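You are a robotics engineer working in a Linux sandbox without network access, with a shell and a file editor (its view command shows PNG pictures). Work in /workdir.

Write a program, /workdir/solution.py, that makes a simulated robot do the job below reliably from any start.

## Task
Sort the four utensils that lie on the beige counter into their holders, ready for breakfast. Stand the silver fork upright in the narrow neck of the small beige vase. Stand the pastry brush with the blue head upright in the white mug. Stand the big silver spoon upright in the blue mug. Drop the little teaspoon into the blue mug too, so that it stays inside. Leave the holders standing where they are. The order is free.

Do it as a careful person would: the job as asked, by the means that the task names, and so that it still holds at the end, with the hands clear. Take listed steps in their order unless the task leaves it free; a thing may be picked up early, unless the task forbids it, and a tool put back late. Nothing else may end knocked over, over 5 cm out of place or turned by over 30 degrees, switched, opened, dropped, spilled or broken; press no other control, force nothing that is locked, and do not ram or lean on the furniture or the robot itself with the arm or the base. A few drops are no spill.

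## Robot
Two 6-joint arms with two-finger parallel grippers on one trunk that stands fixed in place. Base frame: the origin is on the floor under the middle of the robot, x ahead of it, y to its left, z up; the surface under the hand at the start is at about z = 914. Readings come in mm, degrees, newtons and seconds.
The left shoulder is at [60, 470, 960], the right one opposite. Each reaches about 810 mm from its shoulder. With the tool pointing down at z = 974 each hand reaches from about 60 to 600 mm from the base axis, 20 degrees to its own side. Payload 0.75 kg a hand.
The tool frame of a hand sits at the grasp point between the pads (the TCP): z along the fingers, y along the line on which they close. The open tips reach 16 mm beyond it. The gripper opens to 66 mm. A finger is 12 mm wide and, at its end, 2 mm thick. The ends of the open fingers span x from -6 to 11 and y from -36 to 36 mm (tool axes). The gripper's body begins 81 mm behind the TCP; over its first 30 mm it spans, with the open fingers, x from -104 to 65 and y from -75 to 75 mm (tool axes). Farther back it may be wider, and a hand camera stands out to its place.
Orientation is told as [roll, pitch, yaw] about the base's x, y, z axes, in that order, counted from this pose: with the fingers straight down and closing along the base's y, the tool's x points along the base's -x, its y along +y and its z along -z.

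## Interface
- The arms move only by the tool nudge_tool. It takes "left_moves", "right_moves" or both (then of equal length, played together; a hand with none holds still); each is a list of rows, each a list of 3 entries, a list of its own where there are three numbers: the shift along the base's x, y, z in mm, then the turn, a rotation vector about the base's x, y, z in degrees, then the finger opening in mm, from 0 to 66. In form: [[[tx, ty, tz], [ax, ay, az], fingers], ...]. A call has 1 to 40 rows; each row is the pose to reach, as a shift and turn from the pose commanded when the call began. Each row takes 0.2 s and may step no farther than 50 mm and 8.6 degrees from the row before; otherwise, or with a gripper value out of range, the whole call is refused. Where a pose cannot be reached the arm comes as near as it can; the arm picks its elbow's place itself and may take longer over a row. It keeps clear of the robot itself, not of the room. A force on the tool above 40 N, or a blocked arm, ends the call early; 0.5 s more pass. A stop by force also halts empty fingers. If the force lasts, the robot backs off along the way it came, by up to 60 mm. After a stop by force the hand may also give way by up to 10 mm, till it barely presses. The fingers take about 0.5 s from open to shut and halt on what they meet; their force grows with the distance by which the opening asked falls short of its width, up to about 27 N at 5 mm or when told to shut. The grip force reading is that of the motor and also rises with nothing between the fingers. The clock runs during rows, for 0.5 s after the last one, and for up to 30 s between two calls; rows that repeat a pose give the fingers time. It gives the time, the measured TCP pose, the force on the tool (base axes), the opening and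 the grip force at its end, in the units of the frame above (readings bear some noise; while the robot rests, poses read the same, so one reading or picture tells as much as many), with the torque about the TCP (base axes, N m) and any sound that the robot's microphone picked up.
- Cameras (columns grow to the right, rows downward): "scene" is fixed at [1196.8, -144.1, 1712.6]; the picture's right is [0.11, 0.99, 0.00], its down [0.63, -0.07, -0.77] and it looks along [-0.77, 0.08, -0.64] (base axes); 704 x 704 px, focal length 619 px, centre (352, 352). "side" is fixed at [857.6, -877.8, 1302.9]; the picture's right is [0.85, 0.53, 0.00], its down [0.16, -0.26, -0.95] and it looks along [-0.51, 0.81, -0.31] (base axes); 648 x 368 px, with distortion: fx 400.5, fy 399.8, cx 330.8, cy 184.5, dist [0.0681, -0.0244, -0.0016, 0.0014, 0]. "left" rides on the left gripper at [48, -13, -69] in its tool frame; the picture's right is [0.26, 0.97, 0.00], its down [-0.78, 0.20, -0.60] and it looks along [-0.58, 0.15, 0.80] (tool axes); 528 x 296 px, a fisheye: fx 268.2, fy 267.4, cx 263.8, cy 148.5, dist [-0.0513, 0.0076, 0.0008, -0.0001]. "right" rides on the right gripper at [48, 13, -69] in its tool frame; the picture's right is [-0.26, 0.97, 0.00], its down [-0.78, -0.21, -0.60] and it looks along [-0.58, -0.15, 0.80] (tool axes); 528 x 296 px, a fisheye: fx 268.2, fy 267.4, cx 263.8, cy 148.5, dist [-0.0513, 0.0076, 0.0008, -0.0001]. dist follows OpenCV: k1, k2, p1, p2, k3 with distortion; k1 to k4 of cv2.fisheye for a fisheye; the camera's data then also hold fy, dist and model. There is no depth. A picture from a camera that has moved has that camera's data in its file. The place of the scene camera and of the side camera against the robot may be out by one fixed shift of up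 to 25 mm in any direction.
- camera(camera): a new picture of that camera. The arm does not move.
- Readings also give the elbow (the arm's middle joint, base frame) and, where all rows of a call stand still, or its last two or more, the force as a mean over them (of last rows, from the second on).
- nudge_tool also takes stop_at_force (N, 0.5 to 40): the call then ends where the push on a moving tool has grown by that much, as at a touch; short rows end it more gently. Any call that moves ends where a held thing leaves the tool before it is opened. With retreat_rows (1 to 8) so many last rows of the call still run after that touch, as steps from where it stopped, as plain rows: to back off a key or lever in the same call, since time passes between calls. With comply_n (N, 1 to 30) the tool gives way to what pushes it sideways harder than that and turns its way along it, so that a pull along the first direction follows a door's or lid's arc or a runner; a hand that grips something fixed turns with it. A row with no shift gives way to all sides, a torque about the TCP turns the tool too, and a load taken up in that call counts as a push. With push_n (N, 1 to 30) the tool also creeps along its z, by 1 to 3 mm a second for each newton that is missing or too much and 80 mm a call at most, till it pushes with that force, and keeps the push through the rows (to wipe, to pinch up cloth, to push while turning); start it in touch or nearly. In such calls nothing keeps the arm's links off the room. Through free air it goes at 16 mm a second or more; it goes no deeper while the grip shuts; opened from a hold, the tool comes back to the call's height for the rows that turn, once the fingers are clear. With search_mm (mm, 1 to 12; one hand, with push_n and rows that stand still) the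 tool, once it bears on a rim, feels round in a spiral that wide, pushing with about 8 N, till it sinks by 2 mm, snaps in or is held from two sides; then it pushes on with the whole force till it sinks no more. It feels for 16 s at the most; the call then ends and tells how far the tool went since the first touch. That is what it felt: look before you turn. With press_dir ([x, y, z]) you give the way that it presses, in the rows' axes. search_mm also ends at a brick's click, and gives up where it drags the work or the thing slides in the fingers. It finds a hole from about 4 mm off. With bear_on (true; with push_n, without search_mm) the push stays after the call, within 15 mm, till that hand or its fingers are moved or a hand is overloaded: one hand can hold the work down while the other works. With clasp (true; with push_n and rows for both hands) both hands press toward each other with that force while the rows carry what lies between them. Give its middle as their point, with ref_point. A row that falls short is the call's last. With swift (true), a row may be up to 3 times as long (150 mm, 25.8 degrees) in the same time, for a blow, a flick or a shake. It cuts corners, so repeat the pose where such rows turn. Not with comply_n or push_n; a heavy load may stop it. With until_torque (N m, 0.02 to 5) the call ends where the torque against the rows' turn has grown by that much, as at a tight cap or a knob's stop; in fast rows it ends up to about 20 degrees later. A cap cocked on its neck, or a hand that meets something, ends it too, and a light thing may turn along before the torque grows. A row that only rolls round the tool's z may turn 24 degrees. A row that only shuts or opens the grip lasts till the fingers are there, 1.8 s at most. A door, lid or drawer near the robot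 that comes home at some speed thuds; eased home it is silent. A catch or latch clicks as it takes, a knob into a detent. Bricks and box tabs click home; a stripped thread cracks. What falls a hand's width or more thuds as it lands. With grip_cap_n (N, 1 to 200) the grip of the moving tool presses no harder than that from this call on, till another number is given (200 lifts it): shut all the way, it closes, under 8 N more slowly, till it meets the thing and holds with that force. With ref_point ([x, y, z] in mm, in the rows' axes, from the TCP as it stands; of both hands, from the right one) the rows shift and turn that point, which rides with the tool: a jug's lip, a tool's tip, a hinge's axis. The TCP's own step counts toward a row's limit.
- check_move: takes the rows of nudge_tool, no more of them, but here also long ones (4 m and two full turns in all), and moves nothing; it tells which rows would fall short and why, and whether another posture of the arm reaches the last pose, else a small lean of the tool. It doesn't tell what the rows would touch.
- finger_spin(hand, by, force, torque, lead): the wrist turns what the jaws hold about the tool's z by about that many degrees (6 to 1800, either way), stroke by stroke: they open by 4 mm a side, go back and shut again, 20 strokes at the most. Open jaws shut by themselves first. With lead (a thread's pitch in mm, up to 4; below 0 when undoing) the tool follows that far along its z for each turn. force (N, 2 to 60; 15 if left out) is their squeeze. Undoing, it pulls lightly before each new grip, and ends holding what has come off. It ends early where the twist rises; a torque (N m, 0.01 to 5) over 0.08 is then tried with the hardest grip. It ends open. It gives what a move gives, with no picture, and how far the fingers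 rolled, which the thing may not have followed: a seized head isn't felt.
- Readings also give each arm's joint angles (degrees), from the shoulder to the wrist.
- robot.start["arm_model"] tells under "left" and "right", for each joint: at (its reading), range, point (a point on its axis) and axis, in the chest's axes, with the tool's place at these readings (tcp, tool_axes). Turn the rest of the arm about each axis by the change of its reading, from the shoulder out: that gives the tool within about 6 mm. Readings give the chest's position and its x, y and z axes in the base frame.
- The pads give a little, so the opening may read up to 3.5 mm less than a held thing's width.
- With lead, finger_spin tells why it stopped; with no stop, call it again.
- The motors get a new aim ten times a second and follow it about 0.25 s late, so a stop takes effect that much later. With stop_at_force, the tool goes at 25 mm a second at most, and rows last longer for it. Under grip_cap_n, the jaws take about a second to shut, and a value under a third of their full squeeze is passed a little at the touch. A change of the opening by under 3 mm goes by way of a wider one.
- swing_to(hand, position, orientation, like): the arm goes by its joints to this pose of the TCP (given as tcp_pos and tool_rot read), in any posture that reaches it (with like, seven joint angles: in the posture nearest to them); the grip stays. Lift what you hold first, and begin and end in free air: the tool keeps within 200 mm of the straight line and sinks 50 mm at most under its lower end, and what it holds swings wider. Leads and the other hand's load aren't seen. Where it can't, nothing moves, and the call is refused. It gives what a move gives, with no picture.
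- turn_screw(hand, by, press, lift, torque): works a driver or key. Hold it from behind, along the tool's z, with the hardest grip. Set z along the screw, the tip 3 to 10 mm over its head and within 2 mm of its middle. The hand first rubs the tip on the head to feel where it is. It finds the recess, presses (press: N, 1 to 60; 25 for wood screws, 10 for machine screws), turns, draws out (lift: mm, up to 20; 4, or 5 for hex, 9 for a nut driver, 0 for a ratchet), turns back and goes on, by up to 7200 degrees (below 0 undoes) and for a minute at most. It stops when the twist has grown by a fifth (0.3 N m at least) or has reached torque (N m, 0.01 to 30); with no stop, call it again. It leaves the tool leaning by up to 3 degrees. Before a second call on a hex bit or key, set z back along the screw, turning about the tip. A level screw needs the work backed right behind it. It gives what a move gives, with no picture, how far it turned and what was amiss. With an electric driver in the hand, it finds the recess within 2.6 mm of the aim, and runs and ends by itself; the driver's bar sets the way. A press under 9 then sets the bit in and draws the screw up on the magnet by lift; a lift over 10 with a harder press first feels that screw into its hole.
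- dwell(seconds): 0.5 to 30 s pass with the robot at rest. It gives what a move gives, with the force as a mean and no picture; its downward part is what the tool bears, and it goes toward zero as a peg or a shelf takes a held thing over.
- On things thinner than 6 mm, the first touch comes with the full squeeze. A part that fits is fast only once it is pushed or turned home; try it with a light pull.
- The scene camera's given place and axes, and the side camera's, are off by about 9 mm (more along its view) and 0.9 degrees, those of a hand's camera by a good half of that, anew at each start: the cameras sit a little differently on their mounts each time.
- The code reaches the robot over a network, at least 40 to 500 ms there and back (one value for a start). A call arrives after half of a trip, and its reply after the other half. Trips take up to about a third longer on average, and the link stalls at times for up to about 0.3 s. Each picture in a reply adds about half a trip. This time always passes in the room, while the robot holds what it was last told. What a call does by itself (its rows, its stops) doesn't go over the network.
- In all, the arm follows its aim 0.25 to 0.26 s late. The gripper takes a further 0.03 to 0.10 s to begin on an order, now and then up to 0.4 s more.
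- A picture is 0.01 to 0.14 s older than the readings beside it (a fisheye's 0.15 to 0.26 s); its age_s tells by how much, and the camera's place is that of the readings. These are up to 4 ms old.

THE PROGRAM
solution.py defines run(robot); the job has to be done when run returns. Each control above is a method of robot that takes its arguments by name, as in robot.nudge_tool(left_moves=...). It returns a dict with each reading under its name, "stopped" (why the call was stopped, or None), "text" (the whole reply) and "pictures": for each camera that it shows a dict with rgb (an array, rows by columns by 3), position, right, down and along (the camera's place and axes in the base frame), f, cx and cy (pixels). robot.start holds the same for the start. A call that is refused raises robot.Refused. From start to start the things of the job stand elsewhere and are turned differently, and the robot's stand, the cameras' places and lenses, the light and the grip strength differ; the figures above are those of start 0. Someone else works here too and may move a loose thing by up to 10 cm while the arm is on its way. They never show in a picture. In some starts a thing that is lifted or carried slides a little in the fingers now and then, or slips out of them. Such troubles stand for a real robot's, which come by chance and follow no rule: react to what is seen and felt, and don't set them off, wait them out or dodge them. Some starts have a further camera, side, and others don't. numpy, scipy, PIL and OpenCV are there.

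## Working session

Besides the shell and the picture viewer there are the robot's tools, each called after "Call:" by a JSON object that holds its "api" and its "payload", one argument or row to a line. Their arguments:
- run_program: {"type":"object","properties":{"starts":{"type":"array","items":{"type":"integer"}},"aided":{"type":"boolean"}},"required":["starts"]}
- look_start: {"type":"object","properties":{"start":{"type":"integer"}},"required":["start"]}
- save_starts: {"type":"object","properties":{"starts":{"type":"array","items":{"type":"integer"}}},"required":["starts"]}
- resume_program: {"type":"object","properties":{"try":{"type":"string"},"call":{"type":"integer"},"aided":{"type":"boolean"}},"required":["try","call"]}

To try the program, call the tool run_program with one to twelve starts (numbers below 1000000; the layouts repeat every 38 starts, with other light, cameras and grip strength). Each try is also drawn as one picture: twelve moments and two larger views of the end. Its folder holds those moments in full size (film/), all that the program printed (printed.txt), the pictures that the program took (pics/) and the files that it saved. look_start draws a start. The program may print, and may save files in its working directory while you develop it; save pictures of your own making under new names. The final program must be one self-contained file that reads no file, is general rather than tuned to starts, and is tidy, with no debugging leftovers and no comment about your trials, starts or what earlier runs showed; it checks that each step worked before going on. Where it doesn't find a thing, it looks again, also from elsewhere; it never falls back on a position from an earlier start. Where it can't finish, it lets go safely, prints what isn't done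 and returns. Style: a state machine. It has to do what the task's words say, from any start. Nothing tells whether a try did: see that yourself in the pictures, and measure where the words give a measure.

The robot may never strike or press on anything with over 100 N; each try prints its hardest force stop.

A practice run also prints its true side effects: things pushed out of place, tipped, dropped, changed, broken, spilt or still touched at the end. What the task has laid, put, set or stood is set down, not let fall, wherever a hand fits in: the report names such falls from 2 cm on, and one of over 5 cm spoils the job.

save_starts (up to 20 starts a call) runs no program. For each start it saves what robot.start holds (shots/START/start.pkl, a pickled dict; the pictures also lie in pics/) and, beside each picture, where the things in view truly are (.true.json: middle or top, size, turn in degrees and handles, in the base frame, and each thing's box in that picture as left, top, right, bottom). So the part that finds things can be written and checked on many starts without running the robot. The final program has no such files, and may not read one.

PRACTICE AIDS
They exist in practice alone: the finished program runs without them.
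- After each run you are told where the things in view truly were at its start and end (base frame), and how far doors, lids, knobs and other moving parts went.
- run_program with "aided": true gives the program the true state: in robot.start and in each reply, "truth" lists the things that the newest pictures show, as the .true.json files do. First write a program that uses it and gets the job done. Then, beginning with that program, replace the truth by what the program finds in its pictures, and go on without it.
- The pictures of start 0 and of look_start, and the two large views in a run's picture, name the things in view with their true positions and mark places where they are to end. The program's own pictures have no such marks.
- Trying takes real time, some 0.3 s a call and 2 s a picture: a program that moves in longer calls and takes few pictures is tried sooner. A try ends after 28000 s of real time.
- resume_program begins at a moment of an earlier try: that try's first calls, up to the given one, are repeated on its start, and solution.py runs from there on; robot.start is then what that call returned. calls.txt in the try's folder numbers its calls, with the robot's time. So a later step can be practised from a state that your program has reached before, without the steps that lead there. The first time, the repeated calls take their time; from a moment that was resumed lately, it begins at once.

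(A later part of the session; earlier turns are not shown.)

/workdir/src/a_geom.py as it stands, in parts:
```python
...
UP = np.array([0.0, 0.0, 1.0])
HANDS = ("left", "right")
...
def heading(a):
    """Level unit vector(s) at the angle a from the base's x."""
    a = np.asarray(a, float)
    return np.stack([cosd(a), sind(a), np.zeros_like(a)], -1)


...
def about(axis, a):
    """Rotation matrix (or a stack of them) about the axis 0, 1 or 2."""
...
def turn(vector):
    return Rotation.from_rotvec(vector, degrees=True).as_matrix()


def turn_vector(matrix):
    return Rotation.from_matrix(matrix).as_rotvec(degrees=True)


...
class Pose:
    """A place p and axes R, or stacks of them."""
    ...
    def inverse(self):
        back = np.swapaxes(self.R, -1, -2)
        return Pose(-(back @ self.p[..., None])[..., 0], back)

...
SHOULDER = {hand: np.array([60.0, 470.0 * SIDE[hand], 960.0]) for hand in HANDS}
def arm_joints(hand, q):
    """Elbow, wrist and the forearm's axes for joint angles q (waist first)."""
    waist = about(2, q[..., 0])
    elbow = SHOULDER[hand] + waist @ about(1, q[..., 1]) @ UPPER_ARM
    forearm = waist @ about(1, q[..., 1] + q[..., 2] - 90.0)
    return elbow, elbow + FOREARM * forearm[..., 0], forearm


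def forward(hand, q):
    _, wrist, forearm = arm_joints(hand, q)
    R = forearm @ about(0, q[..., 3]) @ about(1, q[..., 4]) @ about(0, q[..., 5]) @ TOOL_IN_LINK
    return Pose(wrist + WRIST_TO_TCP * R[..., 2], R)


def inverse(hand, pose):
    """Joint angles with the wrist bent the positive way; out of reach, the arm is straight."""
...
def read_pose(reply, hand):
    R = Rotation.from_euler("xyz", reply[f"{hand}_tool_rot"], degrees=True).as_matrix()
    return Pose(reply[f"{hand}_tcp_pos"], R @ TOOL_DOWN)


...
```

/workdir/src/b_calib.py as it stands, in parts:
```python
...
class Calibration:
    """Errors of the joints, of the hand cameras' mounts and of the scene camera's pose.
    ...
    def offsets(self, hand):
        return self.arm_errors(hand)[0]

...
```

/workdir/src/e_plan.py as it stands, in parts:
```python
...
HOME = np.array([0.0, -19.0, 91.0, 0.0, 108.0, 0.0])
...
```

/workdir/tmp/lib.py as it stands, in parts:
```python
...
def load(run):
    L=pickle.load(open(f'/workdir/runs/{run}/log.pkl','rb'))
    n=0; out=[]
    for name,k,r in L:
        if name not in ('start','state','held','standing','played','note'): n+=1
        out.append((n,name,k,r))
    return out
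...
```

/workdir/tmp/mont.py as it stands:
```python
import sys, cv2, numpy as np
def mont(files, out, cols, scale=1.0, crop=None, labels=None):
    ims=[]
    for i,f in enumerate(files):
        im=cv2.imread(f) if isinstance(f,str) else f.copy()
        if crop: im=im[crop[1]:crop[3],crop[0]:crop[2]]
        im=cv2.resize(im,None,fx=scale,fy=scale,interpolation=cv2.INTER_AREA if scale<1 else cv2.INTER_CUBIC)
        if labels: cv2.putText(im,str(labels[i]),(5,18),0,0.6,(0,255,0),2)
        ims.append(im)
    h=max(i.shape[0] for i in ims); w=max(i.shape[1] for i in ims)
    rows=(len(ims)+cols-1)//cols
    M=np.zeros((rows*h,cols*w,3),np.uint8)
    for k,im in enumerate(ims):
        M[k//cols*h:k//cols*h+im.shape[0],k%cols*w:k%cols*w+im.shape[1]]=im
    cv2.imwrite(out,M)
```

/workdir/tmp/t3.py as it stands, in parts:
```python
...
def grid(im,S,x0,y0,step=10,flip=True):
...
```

View /workdir/tmp/m.png

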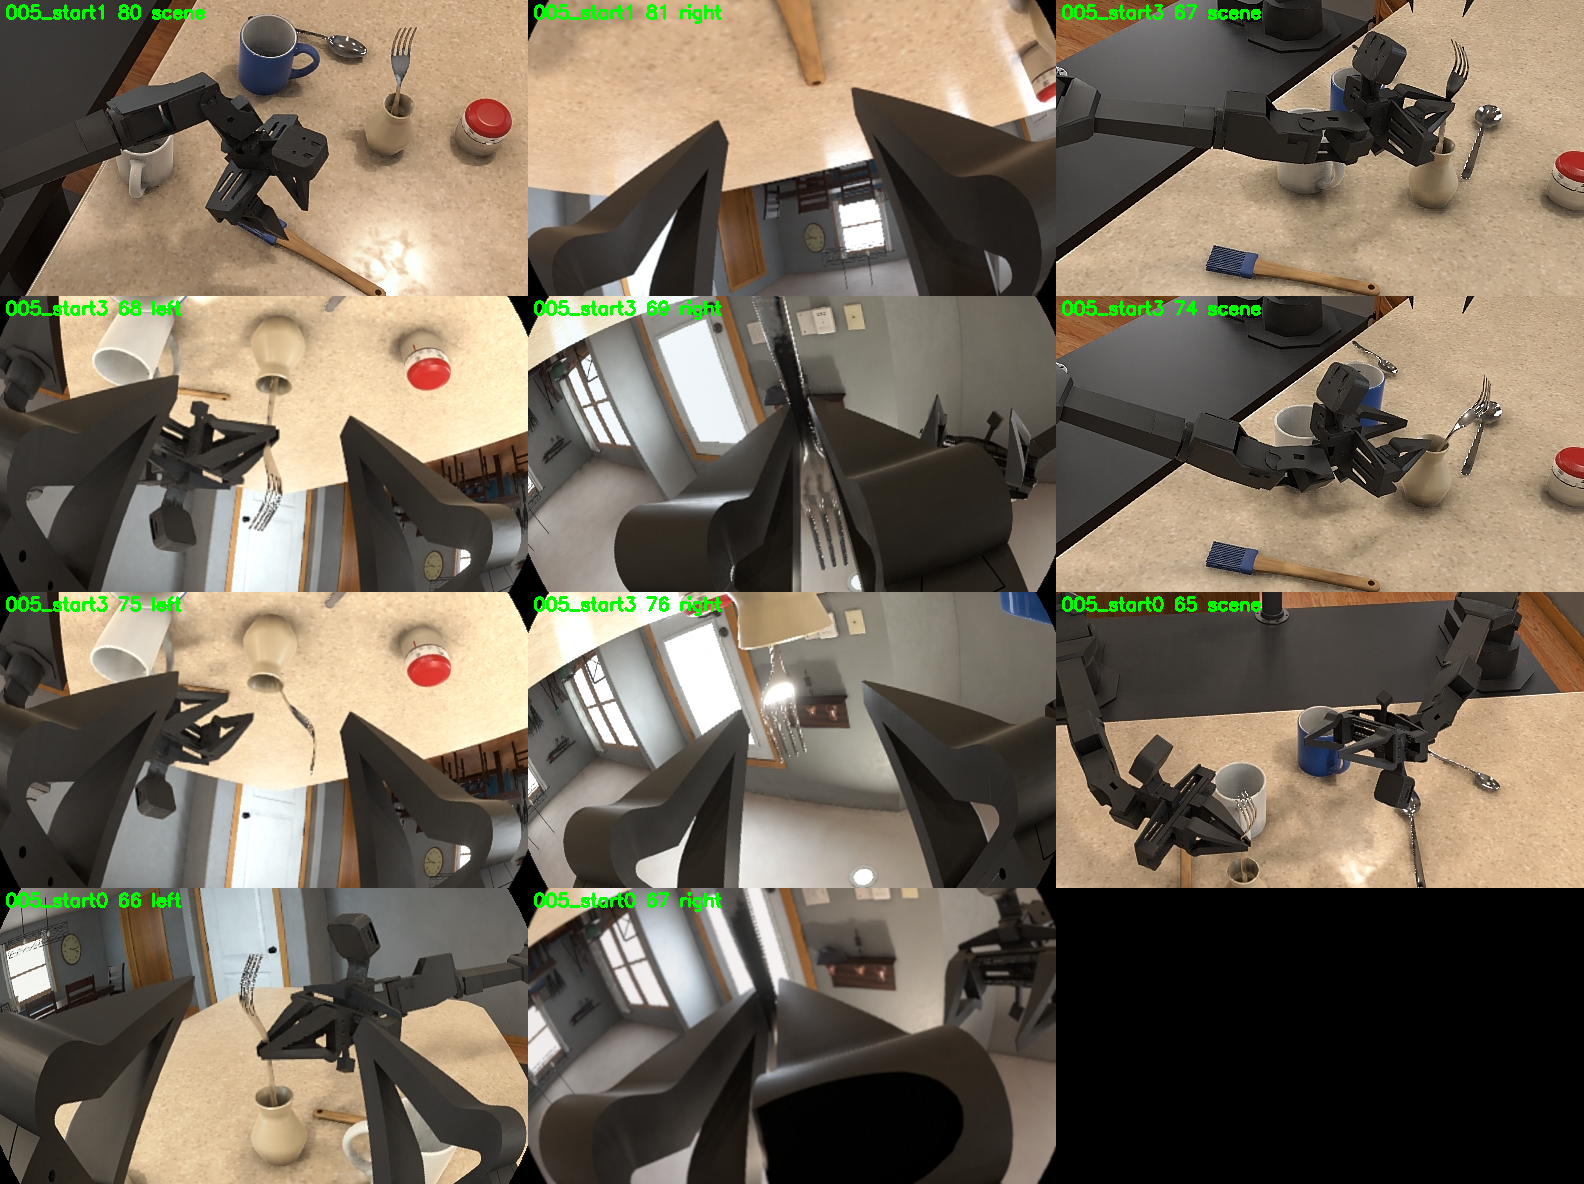

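```bash
cd /workdir && cat > tmp/trace.py <<'E'
import sys; sys.path.insert(0,'/workdir/tmp')
from lib import *
run,a,b=sys.argv[1],int(sys.argv[2]),int(sys.argv[3])
L=load(run); cal=Calibration(L[0][3]); np.set_printoptions(precision=1)
for n,name,k,r in L:
    if name=='state': cal.errors=k['errors']
    if name=='nudge_tool': last=r; rows=len(list(k.values())[0])
    if name=='played' and a<=n<=b:
        for h,(c,q) in k.items():
            t=forward(h,q+cal.offsets(h)); tc=forward(h,c+cal.offsets(h))
            print(n,h[0],'rows',rows,'cmd',tc.p,'at',t.p,'q',q,'q-c',q-c,'F',last[h+'_contact_force'])
E
python tmp/trace.py 005_start3 53 73; python tmp/trace.py 005_start0 60 73;  python tmp/trace.py 005_start12 180 197
```

```text
53 r rows 6 cmd [ 578.8   60.  1152. ] at [ 580.6   60.  1146. ] q [ 38.5  47.9  34.   66.8  32.2 -65.3] q-c [-0.2  0.5  0.2  1.2  0.1 -1.4] F [5.0, 3.5, 5.7]
54 r rows 3 cmd [ 578.3   59.8 1146. ] at [ 581.3   61.1 1130.6] q [ 38.7  47.8  36.1  66.6  31.6 -65.5] q-c [-0.1  0.8  0.9  1.7 -0.3 -1.9] F [12.4, 6.7, 3.6]
55 r rows 3 cmd [ 576.9   58.2 1155.2] at [ 580.8   61.4 1130.6] q [ 38.7  47.9  35.7  65.2  31.9 -64.1] q-c [ 0.1  1.3  1.2  0.7 -0.4 -1. ] F [-16.4, -10.4, -5.9]
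56 r rows 3 cmd [ 575.9   56.4 1164.5] at [ 579.5   61.8 1135.2] q [ 38.7  47.9  35.3  66.4  32.2 -65.2] q-c [ 0.2  1.7  1.1  1.  -0.2 -1.1] F [-13.3, -8.1, -5.6]
57 r rows 6 cmd [ 576.8   55.  1151.4] at [ 580.5   61.3 1122.6] q [ 38.5  47.5  38.8  72.6  31.1 -71.9] q-c [ 0.2  2.4 -0.2  0.4  0.2 -0.1] F [19.9, 15.2, 1.5]
61 r rows 7 cmd [ 577.3   54.5 1125. ] at [ 580.7   60.  1091.3] q [ 38.6  47.   45.4  82.7  29.6 -83.5] q-c [ 0.1  2.5  0.3  0.8  0.  -0.8] F [22.0, 17.0, -2.4]
62 r rows 3 cmd [ 576.6   54.5 1130.1] at [ 581.2   60.1 1092.4] q [ 38.6  47.1  45.2  83.3  29.6 -83.8] q-c [ 0.1  2.7  0.7  1.8 -0.1 -1.8] F [9.1, 8.0, -3.8]
63 r rows 3 cmd [ 575.6   54.5 1134. ] at [ 581.3   59.6 1091.7] q [ 38.5  47.   45.1  82.2  29.7 -83. ] q-c [ 0.1  2.9  0.9  1.7 -0.2 -1.9] F [5.0, 4.7, -6.4]
64 r rows 7 cmd [ 575.5   56.5 1104.8] at [ 579.3   59.  1078.7] q [ 38.6  46.7  49.1  92.5  29.6 -94.4] q-c [ 0.   1.9  0.3  0.6 -0.2 -0.9] F [17.1, 12.6, -0.1]
65 r rows 6 cmd [ 576.8   58.1 1088.5] at [ 578.6   59.3 1075.7] q [ 38.5  46.9  49.6  94.1  30.  -95.8] q-c [-0.   1.   0.2  1.2  0.1 -1.1] F [-2.1, -1.0, 1.3]
66 r rows 6 cmd [ 578.6   59.1 1075.3] at [ 578.6   59.7 1068.9] q [ 38.6  47.1  49.9  93.8  29.9 -96.1] q-c [-0.   0.4  0.4  1.4  0.3 -1.8] F [-1.8, -1.1, 2.7]
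70 r rows 7 cmd [ 580.6   61.  1042.6] at [ 581.9   60.  1037.5] q [  38.6   49.2   52.   101.1   30.  -103.7] q-c [-0.1  0.3  0.4  1.   0.  -1.2] F [3.3, 3.0, 3.5]
71 r rows 4 cmd [ 580.6   61.  1042.6] at [ 581.8   60.3 1036.7] q [  38.6   49.2   52.   101.    30.  -103.6] q-c [-0.1  0.4  0.3  1.   0.  -1.1] F [4.5, 1.2, 2.5]
72 r rows 9 cmd [ 559.6   15.7 1045.1] at [ 561.9   18.1 1014.5] q [  36.3   40.9   71.   113.7   35.  -118.5] q-c [ 0.2  2.6  0.2  1.3 -0.1 -1. ] F [19.6, 16.4, -3.2]
73 r rows 7 cmd [ 557.8   11.6 1070.2] at [ 559.9   15.7 1034.9] q [  36.1   39.    71.1  112.3   35.2 -117.9] q-c [ 0.2  2.9  0.1  0.2 -0.  -0.2] F [6.2, 6.4, -6.8]
62 r rows 7 cmd [ 680.6 -121.2 1112.1] at [ 682.2 -120.9 1107.2] q [ 18.6  43.9  51.5  94.6  40.9 -95.3] q-c [-0.   0.6 -0.2  0.4  0.1 -0.4] F [6.5, 3.5, 5.4]
63 r rows 3 cmd [ 682.3 -121.9 1101. ] at [ 683.1 -120.9 1096.4] q [ 18.6  44.4  52.5  95.7  40.9 -96.7] q-c [ 0.   0.6 -0.1  0.9  0.3 -1. ] F [1.9, 1.7, 4.4]
64 r rows 7 cmd [ 683.  -122.4 1066.7] at [ 683.  -122.1 1064.2] q [  18.6   45.3   56.4  100.2   41.3 -103.2] q-c [ 0.   0.1  0.1  0.   0.  -0.1] F [5.3, 2.2, 5.1]
68 r rows 7 cmd [ 680.7 -131.9 1034.4] at [ 678.6 -127.6 1029.8] q [ 18.3  44.9  56.7  83.5  40.4 -91.3] q-c [ 0.3  0.4  0.6  2.5  0.2 -1.6] F [-5.2, -0.8, 2.9]
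69 r rows 3 cmd [ 682.8 -136.2 1036.5] at [ 679.1 -128.8 1029.7] q [ 18.3  44.7  56.2  80.9  40.1 -89.1] q-c [ 0.6  0.6  0.6  2.3  0.2 -0.9] F [-0.7, 1.6, 3.0]
70 r rows 3 cmd [ 684.1 -139.1 1038.6] at [ 679.7 -130.4 1030. ] q [ 18.2  44.6  56.2  80.6  40.1 -89.1] q-c [ 0.7  0.6  0.7  1.8  0.1 -0.2] F [-3.5, 1.8, 2.9]
71 r rows 4 cmd [ 684.1 -139.1 1038.6] at [ 679.8 -130.5 1030.3] q [ 18.2  44.6  56.2  80.8  40.2 -89.2] q-c [ 0.7  0.6  0.7  2.   0.1 -0.3] F [-0.2, 0.4, 1.3]
72 r rows 9 cmd [ 658.  -181.  1044.5] at [ 660.9 -180.6 1016. ] q [ 13.8  37.6  70.7  85.8  42.8 -99.1] q-c [ 0.   2.4  0.6  1.2 -0.2 -1.1] F [22.8, 5.7, -3.3]
73 r rows 6 cmd [ 650.9 -173.8 1065.4] at [ 655.8 -174.8 1033.6] q [ 14.4  36.1  70.8  86.2  43.  -98.2] q-c [-0.1  2.6  0.6  0.8 -0.4 -1.1] F [18.1, 5.6, -3.6]
180 l rows 6 cmd [ 359.6   68.2 1133.9] at [ 358.4   66.8 1130.6] q [-76.8  35.5  64.   90.7 106.3 -99.7] q-c [-0.2  0.5  0.1  0.2  0.3  0.1] F [0.3, -5.1, 5.1]
184 l rows 7 cmd [ 361.6   65.5 1105.5] at [ 361.3   66.4 1105. ] q [ -76.5   37.    66.2   89.5  106.1 -102.2] q-c [0.  0.1 0.2 0.2 0.3 0.4] F [1.3, 0.9, 4.6]
185 l rows 3 cmd [ 360.5   63.3 1102.7] at [ 360.1   64.  1099.1] q [ -76.7   37.7   66.1   89.3  106.3 -102.7] q-c [0.  0.4 0.2 0.  0.5 0.3] F [-0.8, 3.3, 2.7]
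186 l rows 3 cmd [ 360.7   63.6 1105.8] at [ 360.1   63.9 1098.9] q [ -76.7   37.7   66.3   89.3  106.2 -102.8] q-c [-0.   0.7  0.3 -0.1  0.5  0. ] F [-1.5, 5.2, 1.5]
187 l rows 7 cmd [ 361.1   63.4 1070.8] at [ 359.9   64.5 1069.1] q [ -76.7   39.3   69.2   87.9  105.9 -108. ] q-c [-0.1  0.1  0.2 -0.1  0.4  0.4] F [0.5, -3.2, 5.0]
188 l rows 3 cmd [ 361.5   63.1 1065.9] at [ 359.9   64.2 1063.6] q [ -76.7   39.7   69.5   87.8  105.9 -108.6] q-c [-0.1  0.1  0.4 -0.2  0.3  0.2] F [0.1, -4.5, 4.3]
192 l rows 6 cmd [ 363.1   63.9 1042.9] at [ 360.    63.3 1055. ] q [ -76.7   40.9   70.6   89.4  106.3 -112.6] q-c [-0.4 -0.9 -0.1  1.1  0.5  0.3] F [0.3, -4.8, 14.2]
193 l rows 6 cmd [ 364.6   66.1 1028.6] at [ 359.9   63.4 1054. ] q [ -76.7   41.1   70.8   89.7  106.4 -113.2] q-c [-0.6 -1.8 -0.5  2.6  0.8 -0.2] F [-1.4, -9.7, 21.6]
194 l rows 6 cmd [ 365.9   68.5 1015.4] at [ 359.7   63.7 1053.5] q [ -76.7   41.1   70.9   89.6  106.4 -113.3] q-c [-0.8 -2.6 -0.8  4.1  1.  -0.8] F [-0.9, -13.8, 31.1]
195 l rows 4 cmd [ 365.9   68.5 1015.4] at [ 357.8   62.7 1051.3] q [ -77.    41.    71.2   89.2  106.2 -115.1] q-c [-1.1 -2.7 -0.5  3.6  0.9 -2.6] F [-4.7, -5.1, 25.6]
196 l rows 9 cmd [ 325.1   43.4 1015. ] at [ 325.6   45.3 1010.3] q [ -80.7   47.4   66.5   85.1  110.4 -108.3] q-c [ 0.1  0.2  1.   0.1  0.  -0.1] F [-2.2, 19.9, 2.1]
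197 l rows 8 cmd [ 315.7   37.8 1055.4] at [ 316.2   35.9 1031. ] q [ -81.9   47.    64.6   88.1  111.5 -110.5] q-c [ 0.1  2.6  0.5 -0.4  0.2  0.2] F [1.6, -4.8, -7.0]
```

```bash
cd /workdir && cat > tmp/fric.py <<'E'
import sys; sys.path.insert(0,'/workdir/tmp')
from lib import *
import matplotlib; matplotlib.use('Agg'); import matplotlib.pyplot as plt
def lever(h,q):
    e,w,fa=arm_joints(h,q); t=forward(h,q); out=heading(q[0]); hand=w+110*t.R[:,2]
    mid=(e+w)/2
    ax2=about(2,q[0])[:,1]; ax4=fa[:,0]; ax5=(fa@about(0,q[3]))[:,1]; ax6=t.R[:,2]
    tq=lambda p,o,ax: np.cross(p-o,-UP)@ax/1000
    S=SHOULDER[h]
    return dict(t2=[tq(e,S,ax2),tq(w,S,ax2),tq(hand,S,ax2)],t3=[tq(w,e,ax2),tq(hand,e,ax2)],t4=[tq(hand,w,ax4)],t5=[tq(hand,w,ax5)],t6=[np.cross(t.R[:,0],-UP)@ax6])
rows=[]
for run in sys.argv[1:]:
    L=load(run); prev={h:(inverse(h,read_pose(L[0][3],h)),)*2 for h in HANDS}; cmd={h:read_pose(L[0][3],h) for h in HANDS}; dirs={}
    for n,name,k,r in L:
        if name=='state': st=k['state']
        if name=='nudge_tool':
            for h in HANDS:
                if h+'_moves' in k:
                    P=[cmd[h]]+[Pose(cmd[h].p+m[0],turn(m[1])@cmd[h].R) for m in k[h+'_moves']]; cmd[h]=P[-1]
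                    dirs.setdefault(h,[]).extend([inverse(h,p) for p in P])
        if name=='played':
            for h,(c,q) in k.items():
                Q=np.array(dirs.pop(h)); cmd[h]=forward(h,c); D=np.diff(Q,axis=0); d=np.zeros(6)
                for j in range(6):
                    nz=D[abs(D[:,j])>1e-4,j]
                    if len(nz):
                        s=np.sign(nz[-1]); i=len(nz)-1
                        while i>=0 and np.sign(nz[i])==s: d[j]+=nz[i]; i-=1
                rows.append(dict(run=run,n=n,h=h,st=st,q=q,c=c,dq=q-prev[h][1],d=d,**lever(h,q))); prev[h]=(c,q)
pickle.dump(rows,open('/workdir/tmp/fric.pkl','wb'))
fig,ax=plt.subplots(2,3,figsize=(16,10))
for j,a in enumerate(ax.ravel()):
    for run,mk in zip(sys.argv[1:],'o^sxv+*'*3):
        R=[r for r in rows if r['run']==run and abs(r['d'][j])>0.5 and r['dq'][j]*np.sign(r['d'][j])>0.25]
        x=[abs(r['d'][0]) if j==0 else r['t%d'%(j+1)][-1] if j>2 else sum(r['t%d'%(j+1)]) for r in R]
        a.scatter(x,[(r['q']-r['c'])[j] for r in R],c=[('r' if abs(r['d'][j])>6 else 'orange') if r['d'][j]>0 else ('b' if abs(r['d'][j])>6 else 'c') for r in R],marker=mk,s=12)
    a.set_title('j%d'%(j+1)); a.grid()
plt.tight_layout(); plt.savefig('/workdir/tmp/m.png',dpi=90)
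E
python tmp/fric.py 005_start0 005_start1 005_start3 005_start12
```

```text
Traceback (most recent call last):
  File "/workdir/tmp/fric.py", line 3, in <module>
    import matplotlib; matplotlib.use('Agg'); import matplotlib.pyplot as plt
    ^^^^^^^^^^^^^^^^^
ModuleNotFoundError: No module named 'matplotlib'
```

View /workdir/tmp/m.png

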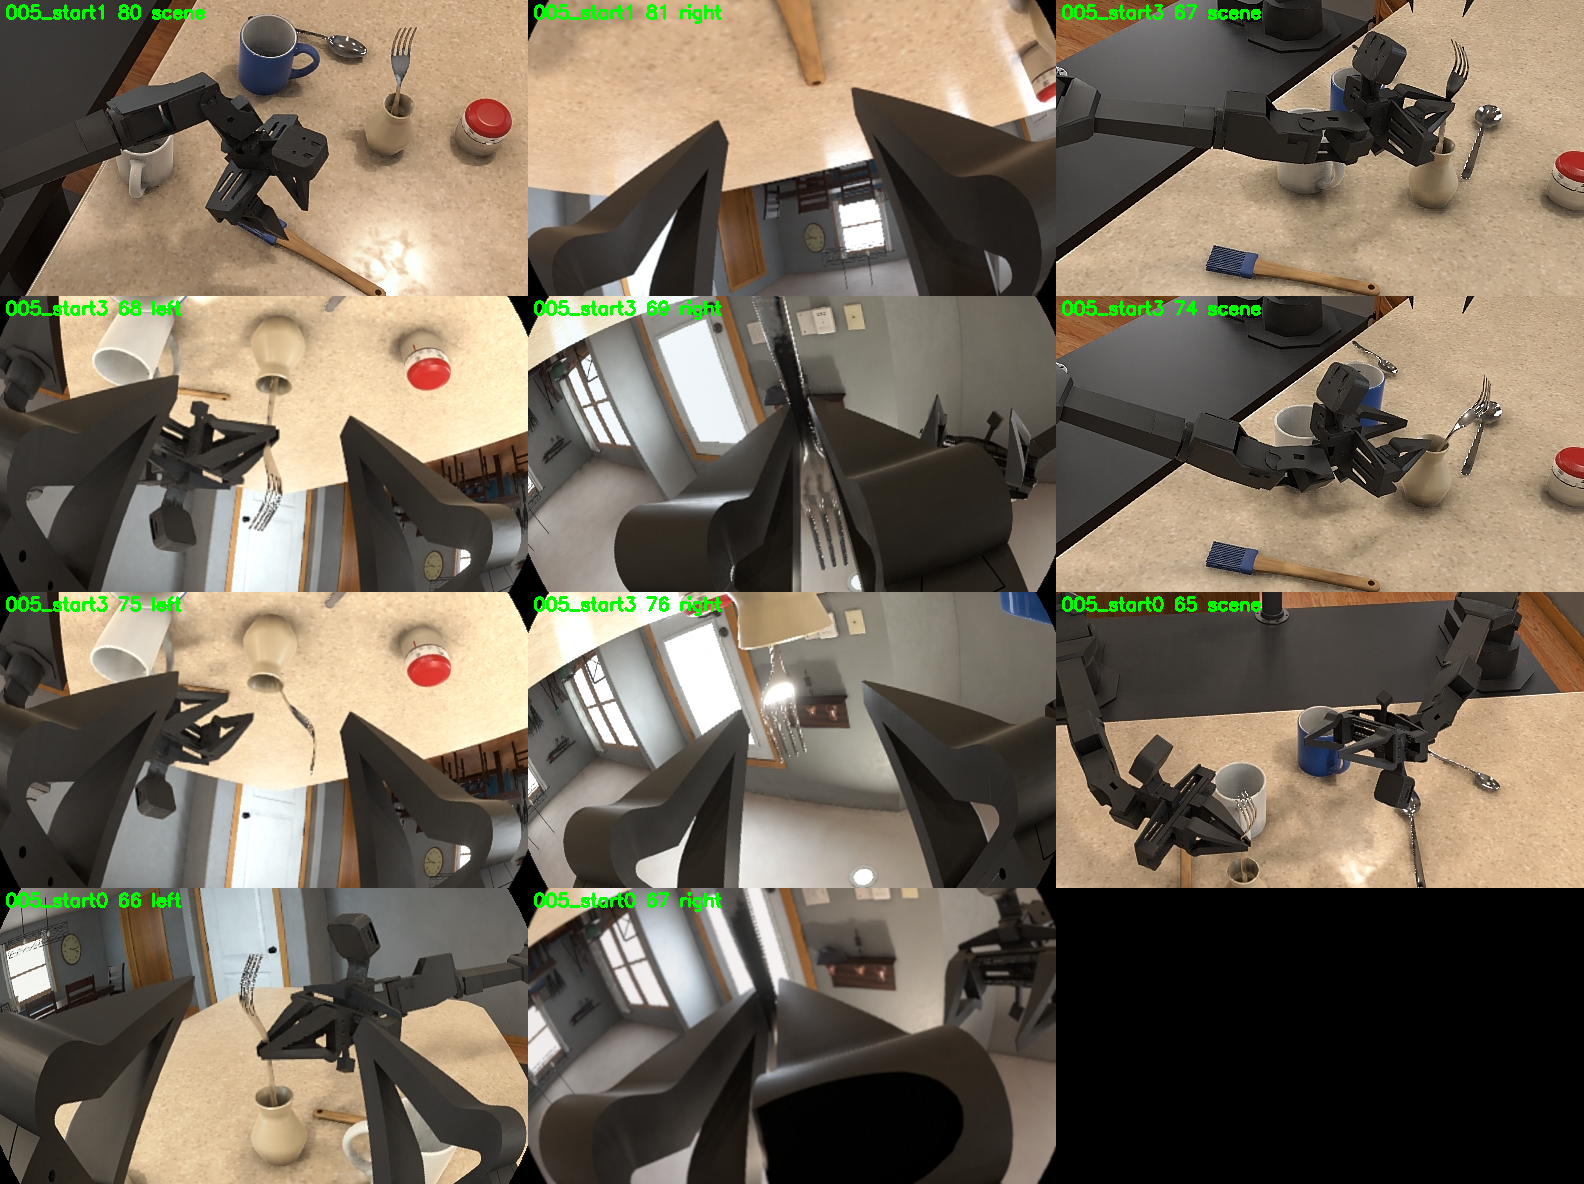

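```bash
cd /workdir && cat >> tmp/mont.py <<'E'
def scatter(x,y,cols,title='',W=520,H=400,ylim=None):
    x=np.array(x,float); y=np.array(y,float); im=np.full((H,W,3),255,np.uint8)
    if not len(x): return im
    x0,x1=x.min(),x.max()+1e-6; y0,y1=ylim or (y.min(),y.max()+1e-6)
    X=lambda v:int(40+(v-x0)/(x1-x0)*(W-50)); Y=lambda v:int(H-25-(v-y0)/(y1-y0)*(H-45))
    def ticks(a,b):
        s=10**np.floor(np.log10((b-a)/2)); s*= 1 if (b-a)/s<8 else 2 if (b-a)/s<16 else 5
        return np.arange(np.ceil(a/s)*s,b,s)
    for t in ticks(x0,x1): cv2.line(im,(X(t),20),(X(t),H-25),(220,)*3); cv2.putText(im,'%.3g'%round(t,6),(X(t)-10,H-8),0,0.4,(0,0,0))
    for t in ticks(y0,y1): cv2.line(im,(40,Y(t)),(W-10,Y(t)),(220,)*3); cv2.putText(im,'%.3g'%round(t,6),(2,Y(t)+4),0,0.4,(0,0,0))
    for a,b,c in zip(x,y,cols): cv2.circle(im,(X(a),Y(b)),2,c,-1)
    cv2.putText(im,title,(50,14),0,0.5,(0,0,0)); return im
E
python - <<'E'
s=open('/workdir/tmp/fric.py').read()
s=s.replace("import matplotlib; matplotlib.use('Agg'); import matplotlib.pyplot as plt","from mont import scatter")
s=s[:s.index('fig,ax')]+'''ims=[]
for j in range(6):
    R=[r for r in rows if abs(r['d'][j])>0.5 and r['dq'][j]*np.sign(r['d'][j])>0.25]
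    x=[r['q'][0] if j==0 else r['t%d'%(j+1)][-1] if j>2 else sum(r['t%d'%(j+1)]) for r in R]
    ims.append(scatter(x,[(r['q']-r['c'])[j] for r in R],[((0,0,220) if abs(r['d'][j])>6 else (0,170,255)) if r['d'][j]>0 else ((220,0,0) if abs(r['d'][j])>6 else (200,200,0)) for r in R],'j%d'%(j+1)))
mont(ims,'/workdir/tmp/m.png',3)
'''
open('/workdir/tmp/fric.py','w').write(s)
E
python tmp/fric.py 005_start0 005_start1 005_start3 005_start12
```

```text
(no output)
```

View /workdir/tmp/m.png

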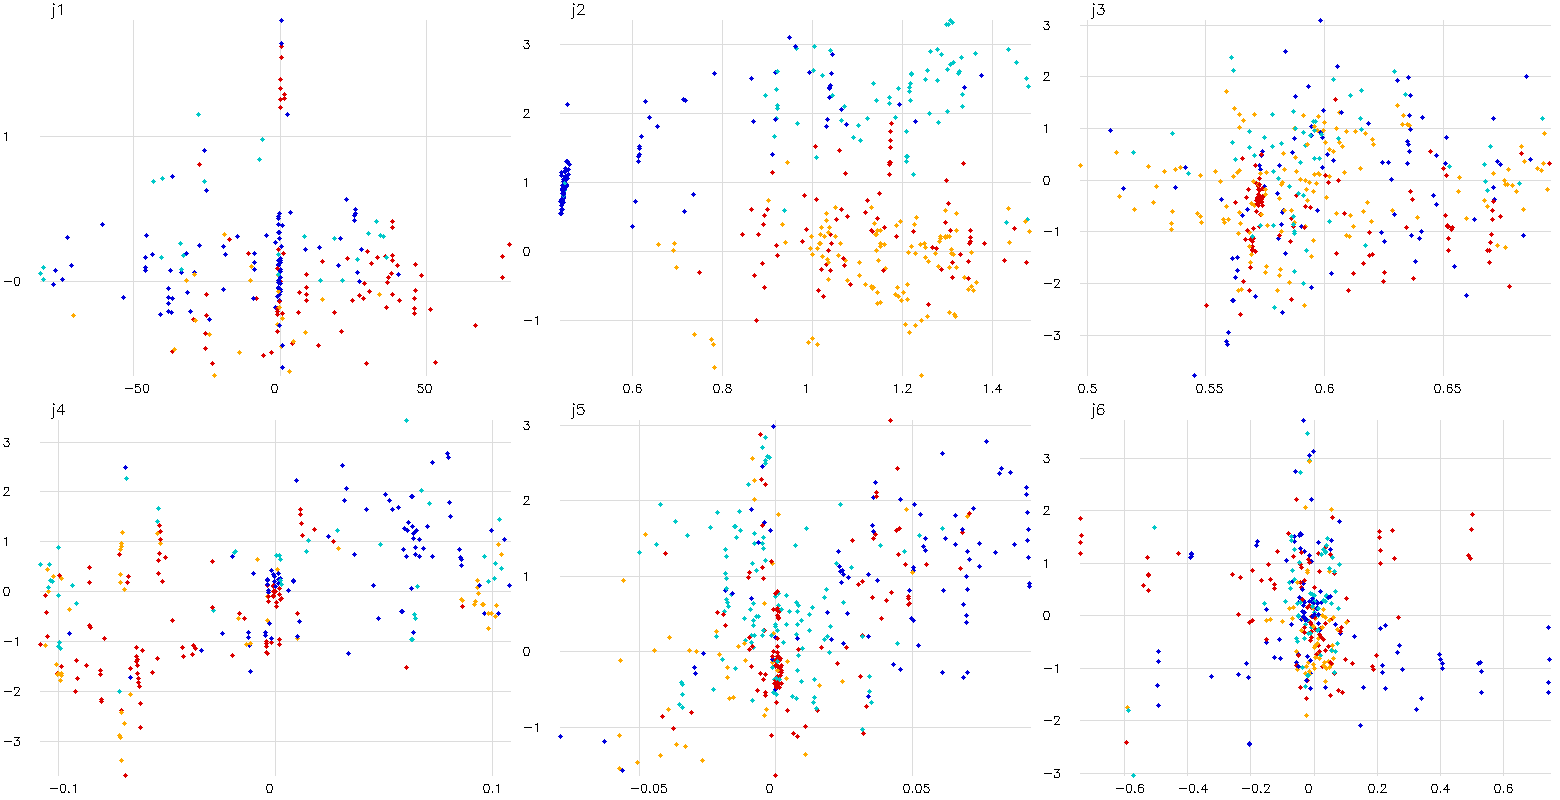

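```bash
cd /workdir && python - <<'E'
import sys; sys.path.insert(0,'/workdir/tmp')
from lib import *
np.set_printoptions(precision=1)
rows=pickle.load(open('tmp/fric.pkl','rb'))
for run in ('005_start0','005_start1'):
  for h in HANDS:
    print(run,h)
    for r in rows:
        if r['run']==run and r['h']==h and abs(r['q']-HOME).max()<6:
            a,b=forward(h,r['q']),forward(h,r['c'])
            print('  ',r['n'],r['q']-r['c'],'dir',np.sign(r['d']).astype(int),'dp',a.p-b.p,'dR',turn_vector(a.R@b.R.T))
L=load('005_start0')
for n,name,k,r in L:
    if name=='nudge_tool' and n in (23,48,49,72): 
        for h in HANDS: print(n,h,r[h+'_joint angles'],inverse(h,read_pose(r,h)))
print([r['text'] for n,name,k,r in L if n==72 and name=='nudge_tool'][0][:1500])
E
```

```text
005_start0 left
   21 [-0.   1.1 -0.4 -0.2 -0.2 -0.3] dir [ 1 -1  1  1  1  1] dp [ 5.1 -0.7 -2.5] dR [-0.2  0.5  0.2]
   77 [-0.2  1.2 -0.3 -0.1 -0.3 -0.3] dir [ 1 -1  1  1  1  1] dp [ 5.7 -1.2 -3.6] dR [-0.1  0.6  0.1]
   84 [ 0.   1.3 -0.5 -0.  -0.2  0.2] dir [ 1 -1  1  1  1  1] dp [ 5.9  0.1 -3. ] dR [ 0.   0.6 -0.1]
   97 [-0.   0.9 -0.2 -0.1 -0.4 -0.4] dir [-1 -1  1  1  1  1] dp [ 5.  -0.5 -3.1] dR [-0.1  0.3  0.4]
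   110 [-0.3  1.  -0.4  0.1 -0.2 -0.3] dir [ 1 -1  1  1  1  1] dp [ 4.7 -1.  -2. ] dR [0.1 0.4 0.1]
   123 [ 0.2  1.1 -0.3  0.  -0.3 -0.2] dir [-1 -1  1  1  1  1] dp [ 5.2  0.8 -2.9] dR [0.  0.5 0.3]
   134 [-0.2  1.1 -0.4  0.1 -0.1 -0.5] dir [ 1 -1  1  1  1  1] dp [ 4.9 -0.6 -3. ] dR [0.1 0.6 0.3]
   160 [-0.3  1.  -0.3  0.4 -0.1  0.3] dir [ 1 -1  1 -1  1 -1] dp [ 4.3 -0.1 -2.5] dR [ 0.4  0.5 -0.5]
   272 [ 0.2  1.  -0.4 -0.1 -0.2 -0. ] dir [ 1 -1  1  1  1  1] dp [ 5.   0.6 -2. ] dR [-0.1  0.3  0.2]
005_start0 right
   21 [-0.1  0.9  0.5  0.3 -0.4  0.3] dir [-1 -1 -1 -1  1 -1] dp [ 3.4  0.5 -6.4] dR [ 0.3  1.  -0.3]
   78 [-0.1  0.7 -0.4 -0.1 -0.1 -0.4] dir [-1 -1  1 -1  1  1] dp [ 3.4 -0.6 -1.2] dR [-0.1  0.3  0.3]
   91 [ 0.2  0.8 -0.3 -0.2 -0.1 -0.2] dir [-1 -1  1  1  1  1] dp [ 3.6  0.1 -1.5] dR [-0.2  0.3  0.4]
   104 [-0.1  1.1 -0.7 -0.1 -0.  -0.7] dir [-1 -1  1  1  1  1] dp [ 4.8 -0.4 -1.1] dR [-0.1  0.4  0.6]
   115 [ 0.1  0.8 -0.2  0.3 -0.4  0.2] dir [-1 -1  1 -1  1 -1] dp [ 4.4  1.1 -2.5] dR [ 0.2  0.2 -0.1]
   128 [-0.2  1.2 -0.9  0.1  0.2  0. ] dir [ 1 -1  1 -1  1 -1] dp [ 5.2 -0.6 -0.7] dR [ 0.1  0.5 -0.2]
   139 [ 0.1  0.8 -0.4  0.1  0.1  0. ] dir [-1 -1  1 -1  1 -1] dp [ 3.4  0.8 -1.4] dR [0.1 0.5 0.1]
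   190 [-0.1  0.8 -0.3  0.4 -0.2  0.1] dir [-1 -1  1 -1  1 -1] dp [ 4.3  1.  -1.9] dR [ 0.4  0.3 -0.1]
   229 [-0.3  0.6 -0.2  0.2 -0.5 -0.6] dir [-1 -1  1 -1  1  1] dp [ 4.  -0.8 -1.7] dR [ 0.1 -0.   0.3]
   273 [-0.1  0.9 -0.2  0.1 -0.3 -0.2] dir [-1 -1  1  1  1 -1] dp [ 4.3 -0.1 -2.8] dR [0.1 0.4 0.1]
005_start1 left
   21 [ 1.3  0.7 -0.9 -1.   0.4  1.2] dir [ 1 -1  1  1  1  1] dp [2.7 2.3 1.7] dR [-0.9  0.2 -0.2]
   78 [ 1.3  0.7 -0.3 -1.   0.6  1.3] dir [ 1 -1 -1  1  1 -1] dp [ 0.9  1.8 -1.6] dR [-1.   1.  -0.3]
   90 [ 1.5  0.8 -1.1 -0.8  0.5  1.5] dir [ 1 -1  1 -1  1 -1] dp [3.  3.8 2.1] dR [-0.8  0.2 -0.2]
   108 [ 1.3  1.2 -1.7 -1.2  0.8  0.9] dir [ 1 -1  1  1  1  1] dp [4.2 1.6 3.3] dR [-1.1  0.3  0.1]
   125 [ 1.6  0.9 -1.3 -0.9  0.5  1.6] dir [ 1 -1  1 -1  1 -1] dp [3.4 3.9 2.4] dR [-0.8  0.2 -0.2]
   140 [ 1.8  1.  -1.4 -1.1  0.6  1.2] dir [-1 -1  1  1  1  1] dp [3.9 4.  2.2] dR [-1.   0.3  0.3]
   156 [ 1.6  0.8 -1.2 -1.   0.5  1. ] dir [-1 -1  1  1  1  1] dp [3.  3.7 2.4] dR [-0.9  0.1  0.4]
   245 [ 1.6  1.  -1.1 -1.2  1.   1.6] dir [-1 -1  1  1 -1 -1] dp [1.9 2.8 1.3] dR [-1.2  0.9 -0.3]
005_start1 right
   21 [ 0.1  0.8  0.2  0.2 -0.2  0.3] dir [-1 -1 -1 -1  1 -1] dp [ 2.9  1.  -4.3] dR [ 0.2  0.8 -0.2]
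   50 [ 0.3  0.7 -0.2 -0.  -0.4  0.6] dir [-1 -1  1 -1  1 -1] dp [ 4.1  1.4 -2.1] dR [ 0.   0.2 -0.3]
   82 [ 0.1  0.7 -0.1 -0.2 -0.5  0.1] dir [-1 -1  1  1  1 -1] dp [ 4.2 -0.2 -2.6] dR [-0.2  0.2 -0. ]
   98 [-0.1  1.  -0.3  0.2 -0.4  0.1] dir [-1 -1  1 -1  1 -1] dp [ 5.4  0.3 -2.8] dR [ 0.2  0.3 -0.1]
   102 [ 0.1  0.7 -0.3  0.1 -0.2  0.2] dir [-1 -1  1  1  1 -1] dp [ 3.5  1.  -1.1] dR [ 0.1  0.2 -0. ]
   113 [-0.1  1.  -0.5  0.1 -0.2 -0. ] dir [ 1 -1  1 -1  1 -1] dp [ 4.9  0.1 -1.9] dR [ 0.1  0.4 -0. ]
   117 [-0.   0.8 -0.3 -0.1 -0.4 -0. ] dir [-1 -1  1  1  1 -1] dp [ 4.6 -0.4 -1.9] dR [-0.1  0.1 -0. ]
   130 [ 0.   1.  -0.5  0.1 -0.1  0.3] dir [-1 -1  1 -1  1 -1] dp [ 4.8  0.6 -2. ] dR [ 0.1  0.5 -0.2]
   134 [ 0.   0.9 -0.2 -0.2 -0.5 -0. ] dir [-1 -1  1  1  1 -1] dp [ 5.  -0.7 -2.7] dR [-0.2  0.2 -0. ]
   146 [ 0.1  0.6 -0.4 -0.1 -0.1 -0.3] dir [-1 -1  1  1  1  1] dp [ 2.8  0.  -0.4] dR [-0.1  0.1  0.4]
   150 [ 0.5  0.9 -0.5  0.1 -0.4  0.6] dir [-1 -1  1 -1  1 -1] dp [ 5.4  2.3 -1.3] dR [ 0.1 -0.  -0.1]
   162 [ 0.1  0.7 -0.3 -0.2 -0.2 -0.2] dir [-1 -1  1  1  1  1] dp [ 3.9 -0.2 -1.3] dR [-0.2  0.1  0.3]
   166 [ 0.3  0.9 -0.6 -0.2 -0.1  0.3] dir [-1 -1  1  1  1 -1] dp [ 4.6  0.6 -0.9] dR [-0.2  0.2 -0. ]
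   204 [ 0.3  0.9 -0.5  0.2 -0.2  0.5] dir [-1 -1  1 -1  1 -1] dp [ 4.5  2.  -1.5] dR [ 0.2  0.3 -0.1]
   246 [-0.   0.7 -0.1  0.  -0.4  0.2] dir [-1 -1  1 -1  1 -1] dp [ 4.  -0.1 -2.4] dR [ 0.   0.2 -0.2]
23 left [-0.2, -19.4, 0.0, 91.7, 0.2, 107.5, 0.1] [  0.2 -19.5  91.8  -0.2 107.4  -0.1]
23 right [6.4, 16.2, 0.0, 78.1, -0.3, 85.8, -68.0] [  6.3  16.1  78.2  -0.3  85.8 -68. ]
48 left [-0.2, -19.7, 0.0, 91.7, 0.3, 107.5, 0.0] [  0.2 -19.8  91.8  -0.3 107.4  -0. ]
48 right [18.6, 47.0, 0.0, 30.9, 67.1, 43.7, -62.6] [ 18.6  46.7  31.4  67.3  43.6 -62.9]
49 left [33.7, 42.4, 0.0, 56.8, 126.4, 35.4, 34.8] [ -33.7   42.3   57.  -126.4   35.4  -34.9]
49 right [18.7, 47.1, 0.0, 30.6, 67.0, 43.8, -62.6] [ 18.6  46.9  30.9  67.2  43.8 -62.7]
72 left [33.8, 43.0, 0.0, 56.5, 126.6, 35.4, 34.7] [ -33.8   42.8   56.7 -126.5   35.5  -34.7]
72 right [13.9, 37.7, 0.0, 70.5, 85.6, 42.7, -98.9] [ 13.8  37.6  70.7  85.8  42.8 -99.1]
time: 177.2
left_tcp_pos: [603.3, -5.3, 1131.0]
left_tool_rot: [-122.5, 67.4, -2.7]
left_contact_force: [-1.9, 1.7, 2.0]
left_mean force: [-2.2, 1.56, 1.53]
left_ft_torque: [0.03, -0.03, -0.02]
left_grip_width: 65.7
left_grip_force: 0.0
left_joint angles: [33.8, 43.0, 0.0, 56.5, 126.6, 35.4, 34.7]
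left_elbow: [266.5, 327.8, 1138.0]
right_tcp_pos: [660.3, -182.5, 1011.6]
right_tool_rot: [2.3, -73.9, 56.3]
right_contact_force: [22.8, 5.7, -3.3]
right_mean force: [23.28, 6.89, -3.28]
right_ft_torque: [-0.1, -0.05, -0.42]
right_grip_width: 45.8
right_grip_force: 0.0
right_joint angles: [13.9, 37.7, 0.0, 70.5, 85.6, 42.7, -98.9]
right_elbow: [281.5, -416.6, 1159.8]
right joints allow a turn about the tool's z of: [270.0, -70.0]
chest position: [-0.0, 0.1, 959.9]
chest axes: [[1.0, 0.0, 0.0], [0.0, 1.0, 0.0], [0.0, 0.0, 1.0]]
```

```bash
cd /workdir && python - <<'E'
import pickle
for i in range(0,20):
    s=pickle.load(open(f'shots/{i}/start.pkl','rb'))
    print(i,*[s[f'{h}_{k}'] for h in('left','right') for k in ('tcp_pos','tool_rot','joint angles')])
E
```

```text
0 [300.3, 470.1, 1158.3] [0.1, 0.3, 0.1] [0.1, -19.3, 0.0, 90.8, -0.1, 108.9, 0.1] [300.5, -470.3, 1158.1] [-0.1, 0.4, -0.3] [0.0, -19.2, 0.0, 90.8, -0.1, 108.9, 0.2]
1 [255.6, 137.6, 1195.7] [0.5, 0.4, -0.1] [59.5, 14.9, 0.0, 42.7, 0.1, 123.1, 59.4] [300.6, -469.9, 1158.1] [0.0, 0.4, -0.2] [0.0, -19.2, 0.0, 90.7, 0.0, 108.9, 0.2]
2 [249.3, 149.2, 1196.0] [0.6, 0.2, -0.1] [59.5, 11.2, 0.0, 48.2, 0.0, 121.3, 59.3] [300.7, -470.4, 1158.2] [0.0, 0.4, 0.1] [-0.1, -19.2, 0.0, 90.7, 0.0, 108.9, -0.2]
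3 [257.3, 134.4, 1196.1] [0.4, 0.3, 0.0] [59.5, 16.0, 0.0, 40.9, 0.1, 123.6, 59.5] [300.5, -470.1, 1158.3] [-0.1, 0.3, -0.2] [0.0, -19.3, 0.0, 90.8, -0.1, 108.9, 0.2]
4 [300.7, 469.7, 1157.9] [0.0, 0.4, 0.1] [0.1, -19.2, 0.0, 90.8, 0.0, 108.9, 0.1] [300.2, -470.4, 1158.5] [-0.1, 0.3, 0.1] [0.0, -19.3, 0.0, 90.8, -0.1, 108.9, -0.2]
5 [255.8, 137.0, 1196.3] [0.5, 0.2, -0.1] [59.6, 15.1, 0.0, 42.2, 0.0, 123.2, 59.4] [300.2, -470.7, 1158.3] [-0.1, 0.4, 0.0] [0.0, -19.3, 0.0, 90.8, -0.1, 108.9, -0.1]
6 [300.5, 470.4, 1158.2] [-0.1, 0.4, 0.0] [-0.1, -19.2, 0.0, 90.7, 0.1, 108.9, -0.2] [300.5, -470.2, 1158.2] [-0.1, 0.4, -0.2] [0.0, -19.2, 0.0, 90.8, -0.1, 108.9, 0.1]
7 [287.7, 207.2, 1196.4] [0.4, 0.4, 0.0] [49.0, 5.0, 0.0, 56.6, 0.1, 118.9, 49.1] [300.8, -469.7, 1158.3] [0.1, 0.4, -0.1] [0.0, -19.2, 0.0, 90.7, 0.1, 108.9, 0.1]
8 [250.2, 146.7, 1196.4] [0.4, 0.3, -0.1] [59.5, 11.9, 0.0, 47.1, 0.1, 121.6, 59.4] [300.4, -470.5, 1158.8] [-0.2, 0.3, 0.0] [0.0, -19.3, 0.0, 90.7, -0.2, 108.9, -0.1]
9 [221.3, 686.6, 1189.6] [-1.3, 0.9, 0.1] [-53.4, -10.9, 0.0, 76.6, 0.0, 115.9, -53.4] [300.6, -469.5, 1158.7] [0.1, 0.3, -0.1] [0.1, -19.3, 0.0, 90.7, 0.1, 108.9, 0.1]
10 [300.6, 469.9, 1191.9] [0.0, 0.4, 0.0] [0.0, -16.8, 0.0, 81.7, 0.0, 115.6, 0.0] [303.0, -183.6, 1195.8] [-0.5, 0.4, 0.1] [49.7, 12.0, 0.0, 47.1, 0.0, 121.5, 49.5]
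11 [303.1, 184.6, 1196.8] [0.3, 0.3, 0.0] [49.6, 11.8, 0.0, 47.1, 0.0, 121.6, 49.5] [300.5, -470.0, 1158.3] [0.0, 0.4, -0.1] [0.0, -19.3, 0.0, 90.8, 0.0, 108.9, 0.1]
12 [300.5, 470.0, 1157.8] [0.1, 0.5, 0.1] [0.1, -19.2, 0.0, 90.8, -0.1, 108.9, 0.0] [300.6, -470.1, 1158.2] [-0.2, 0.5, -0.1] [0.1, -19.2, 0.0, 90.8, -0.2, 108.9, 0.1]
13 [300.2, 470.5, 1158.4] [0.0, 0.4, 0.0] [-0.1, -19.3, 0.0, 90.8, 0.0, 108.9, -0.2] [300.3, -470.1, 1157.9] [0.1, 0.5, -0.2] [-0.1, -19.2, 0.0, 90.8, 0.1, 108.9, 0.1]
14 [300.9, 469.7, 1191.6] [0.1, 0.4, 0.0] [0.2, -16.8, 0.0, 81.7, -0.1, 115.5, 0.1] [255.9, -136.9, 1196.1] [-0.5, 0.3, 0.1] [59.5, 15.1, 0.0, 42.2, 0.1, 123.2, 59.4]
15 [255.5, 138.1, 1196.0] [0.5, 0.3, 0.0] [59.5, 14.8, 0.0, 42.7, 0.0, 123.1, 59.5] [258.1, -133.0, 1195.3] [-0.6, 0.3, 0.0] [59.5, 16.6, 0.0, 40.2, 0.0, 123.9, 59.5]
16 [300.9, 470.0, 1193.2] [0.0, 0.4, 0.2] [-0.1, -16.7, 0.0, 81.3, 0.0, 115.8, 0.1] [288.4, -206.4, 1196.5] [-0.4, 0.3, 0.0] [49.1, 5.3, 0.0, 56.3, 0.0, 119.0, 49.1]
17 [303.5, 183.6, 1196.1] [0.4, 0.4, -0.1] [49.6, 12.1, 0.0, 46.8, 0.1, 121.7, 49.5] [300.3, -469.7, 1158.3] [0.1, 0.4, -0.1] [0.0, -19.3, 0.0, 90.8, 0.1, 108.9, 0.1]
18 [300.3, 469.9, 1158.2] [-0.1, 0.3, -0.1] [-0.1, -19.3, 0.0, 90.8, 0.1, 108.9, -0.3] [300.2, -470.2, 1158.3] [-0.1, 0.4, 0.2] [0.0, -19.3, 0.0, 90.8, -0.1, 108.9, -0.3]
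19 [300.5, 470.3, 1195.5] [-0.1, 0.4, -0.1] [-0.1, -16.5, 0.0, 80.6, 0.1, 116.3, -0.2] [256.1, -136.4, 1196.4] [-0.4, 0.2, 0.0] [59.5, 15.3, 0.0, 41.8, 0.0, 123.3, 59.5]
```

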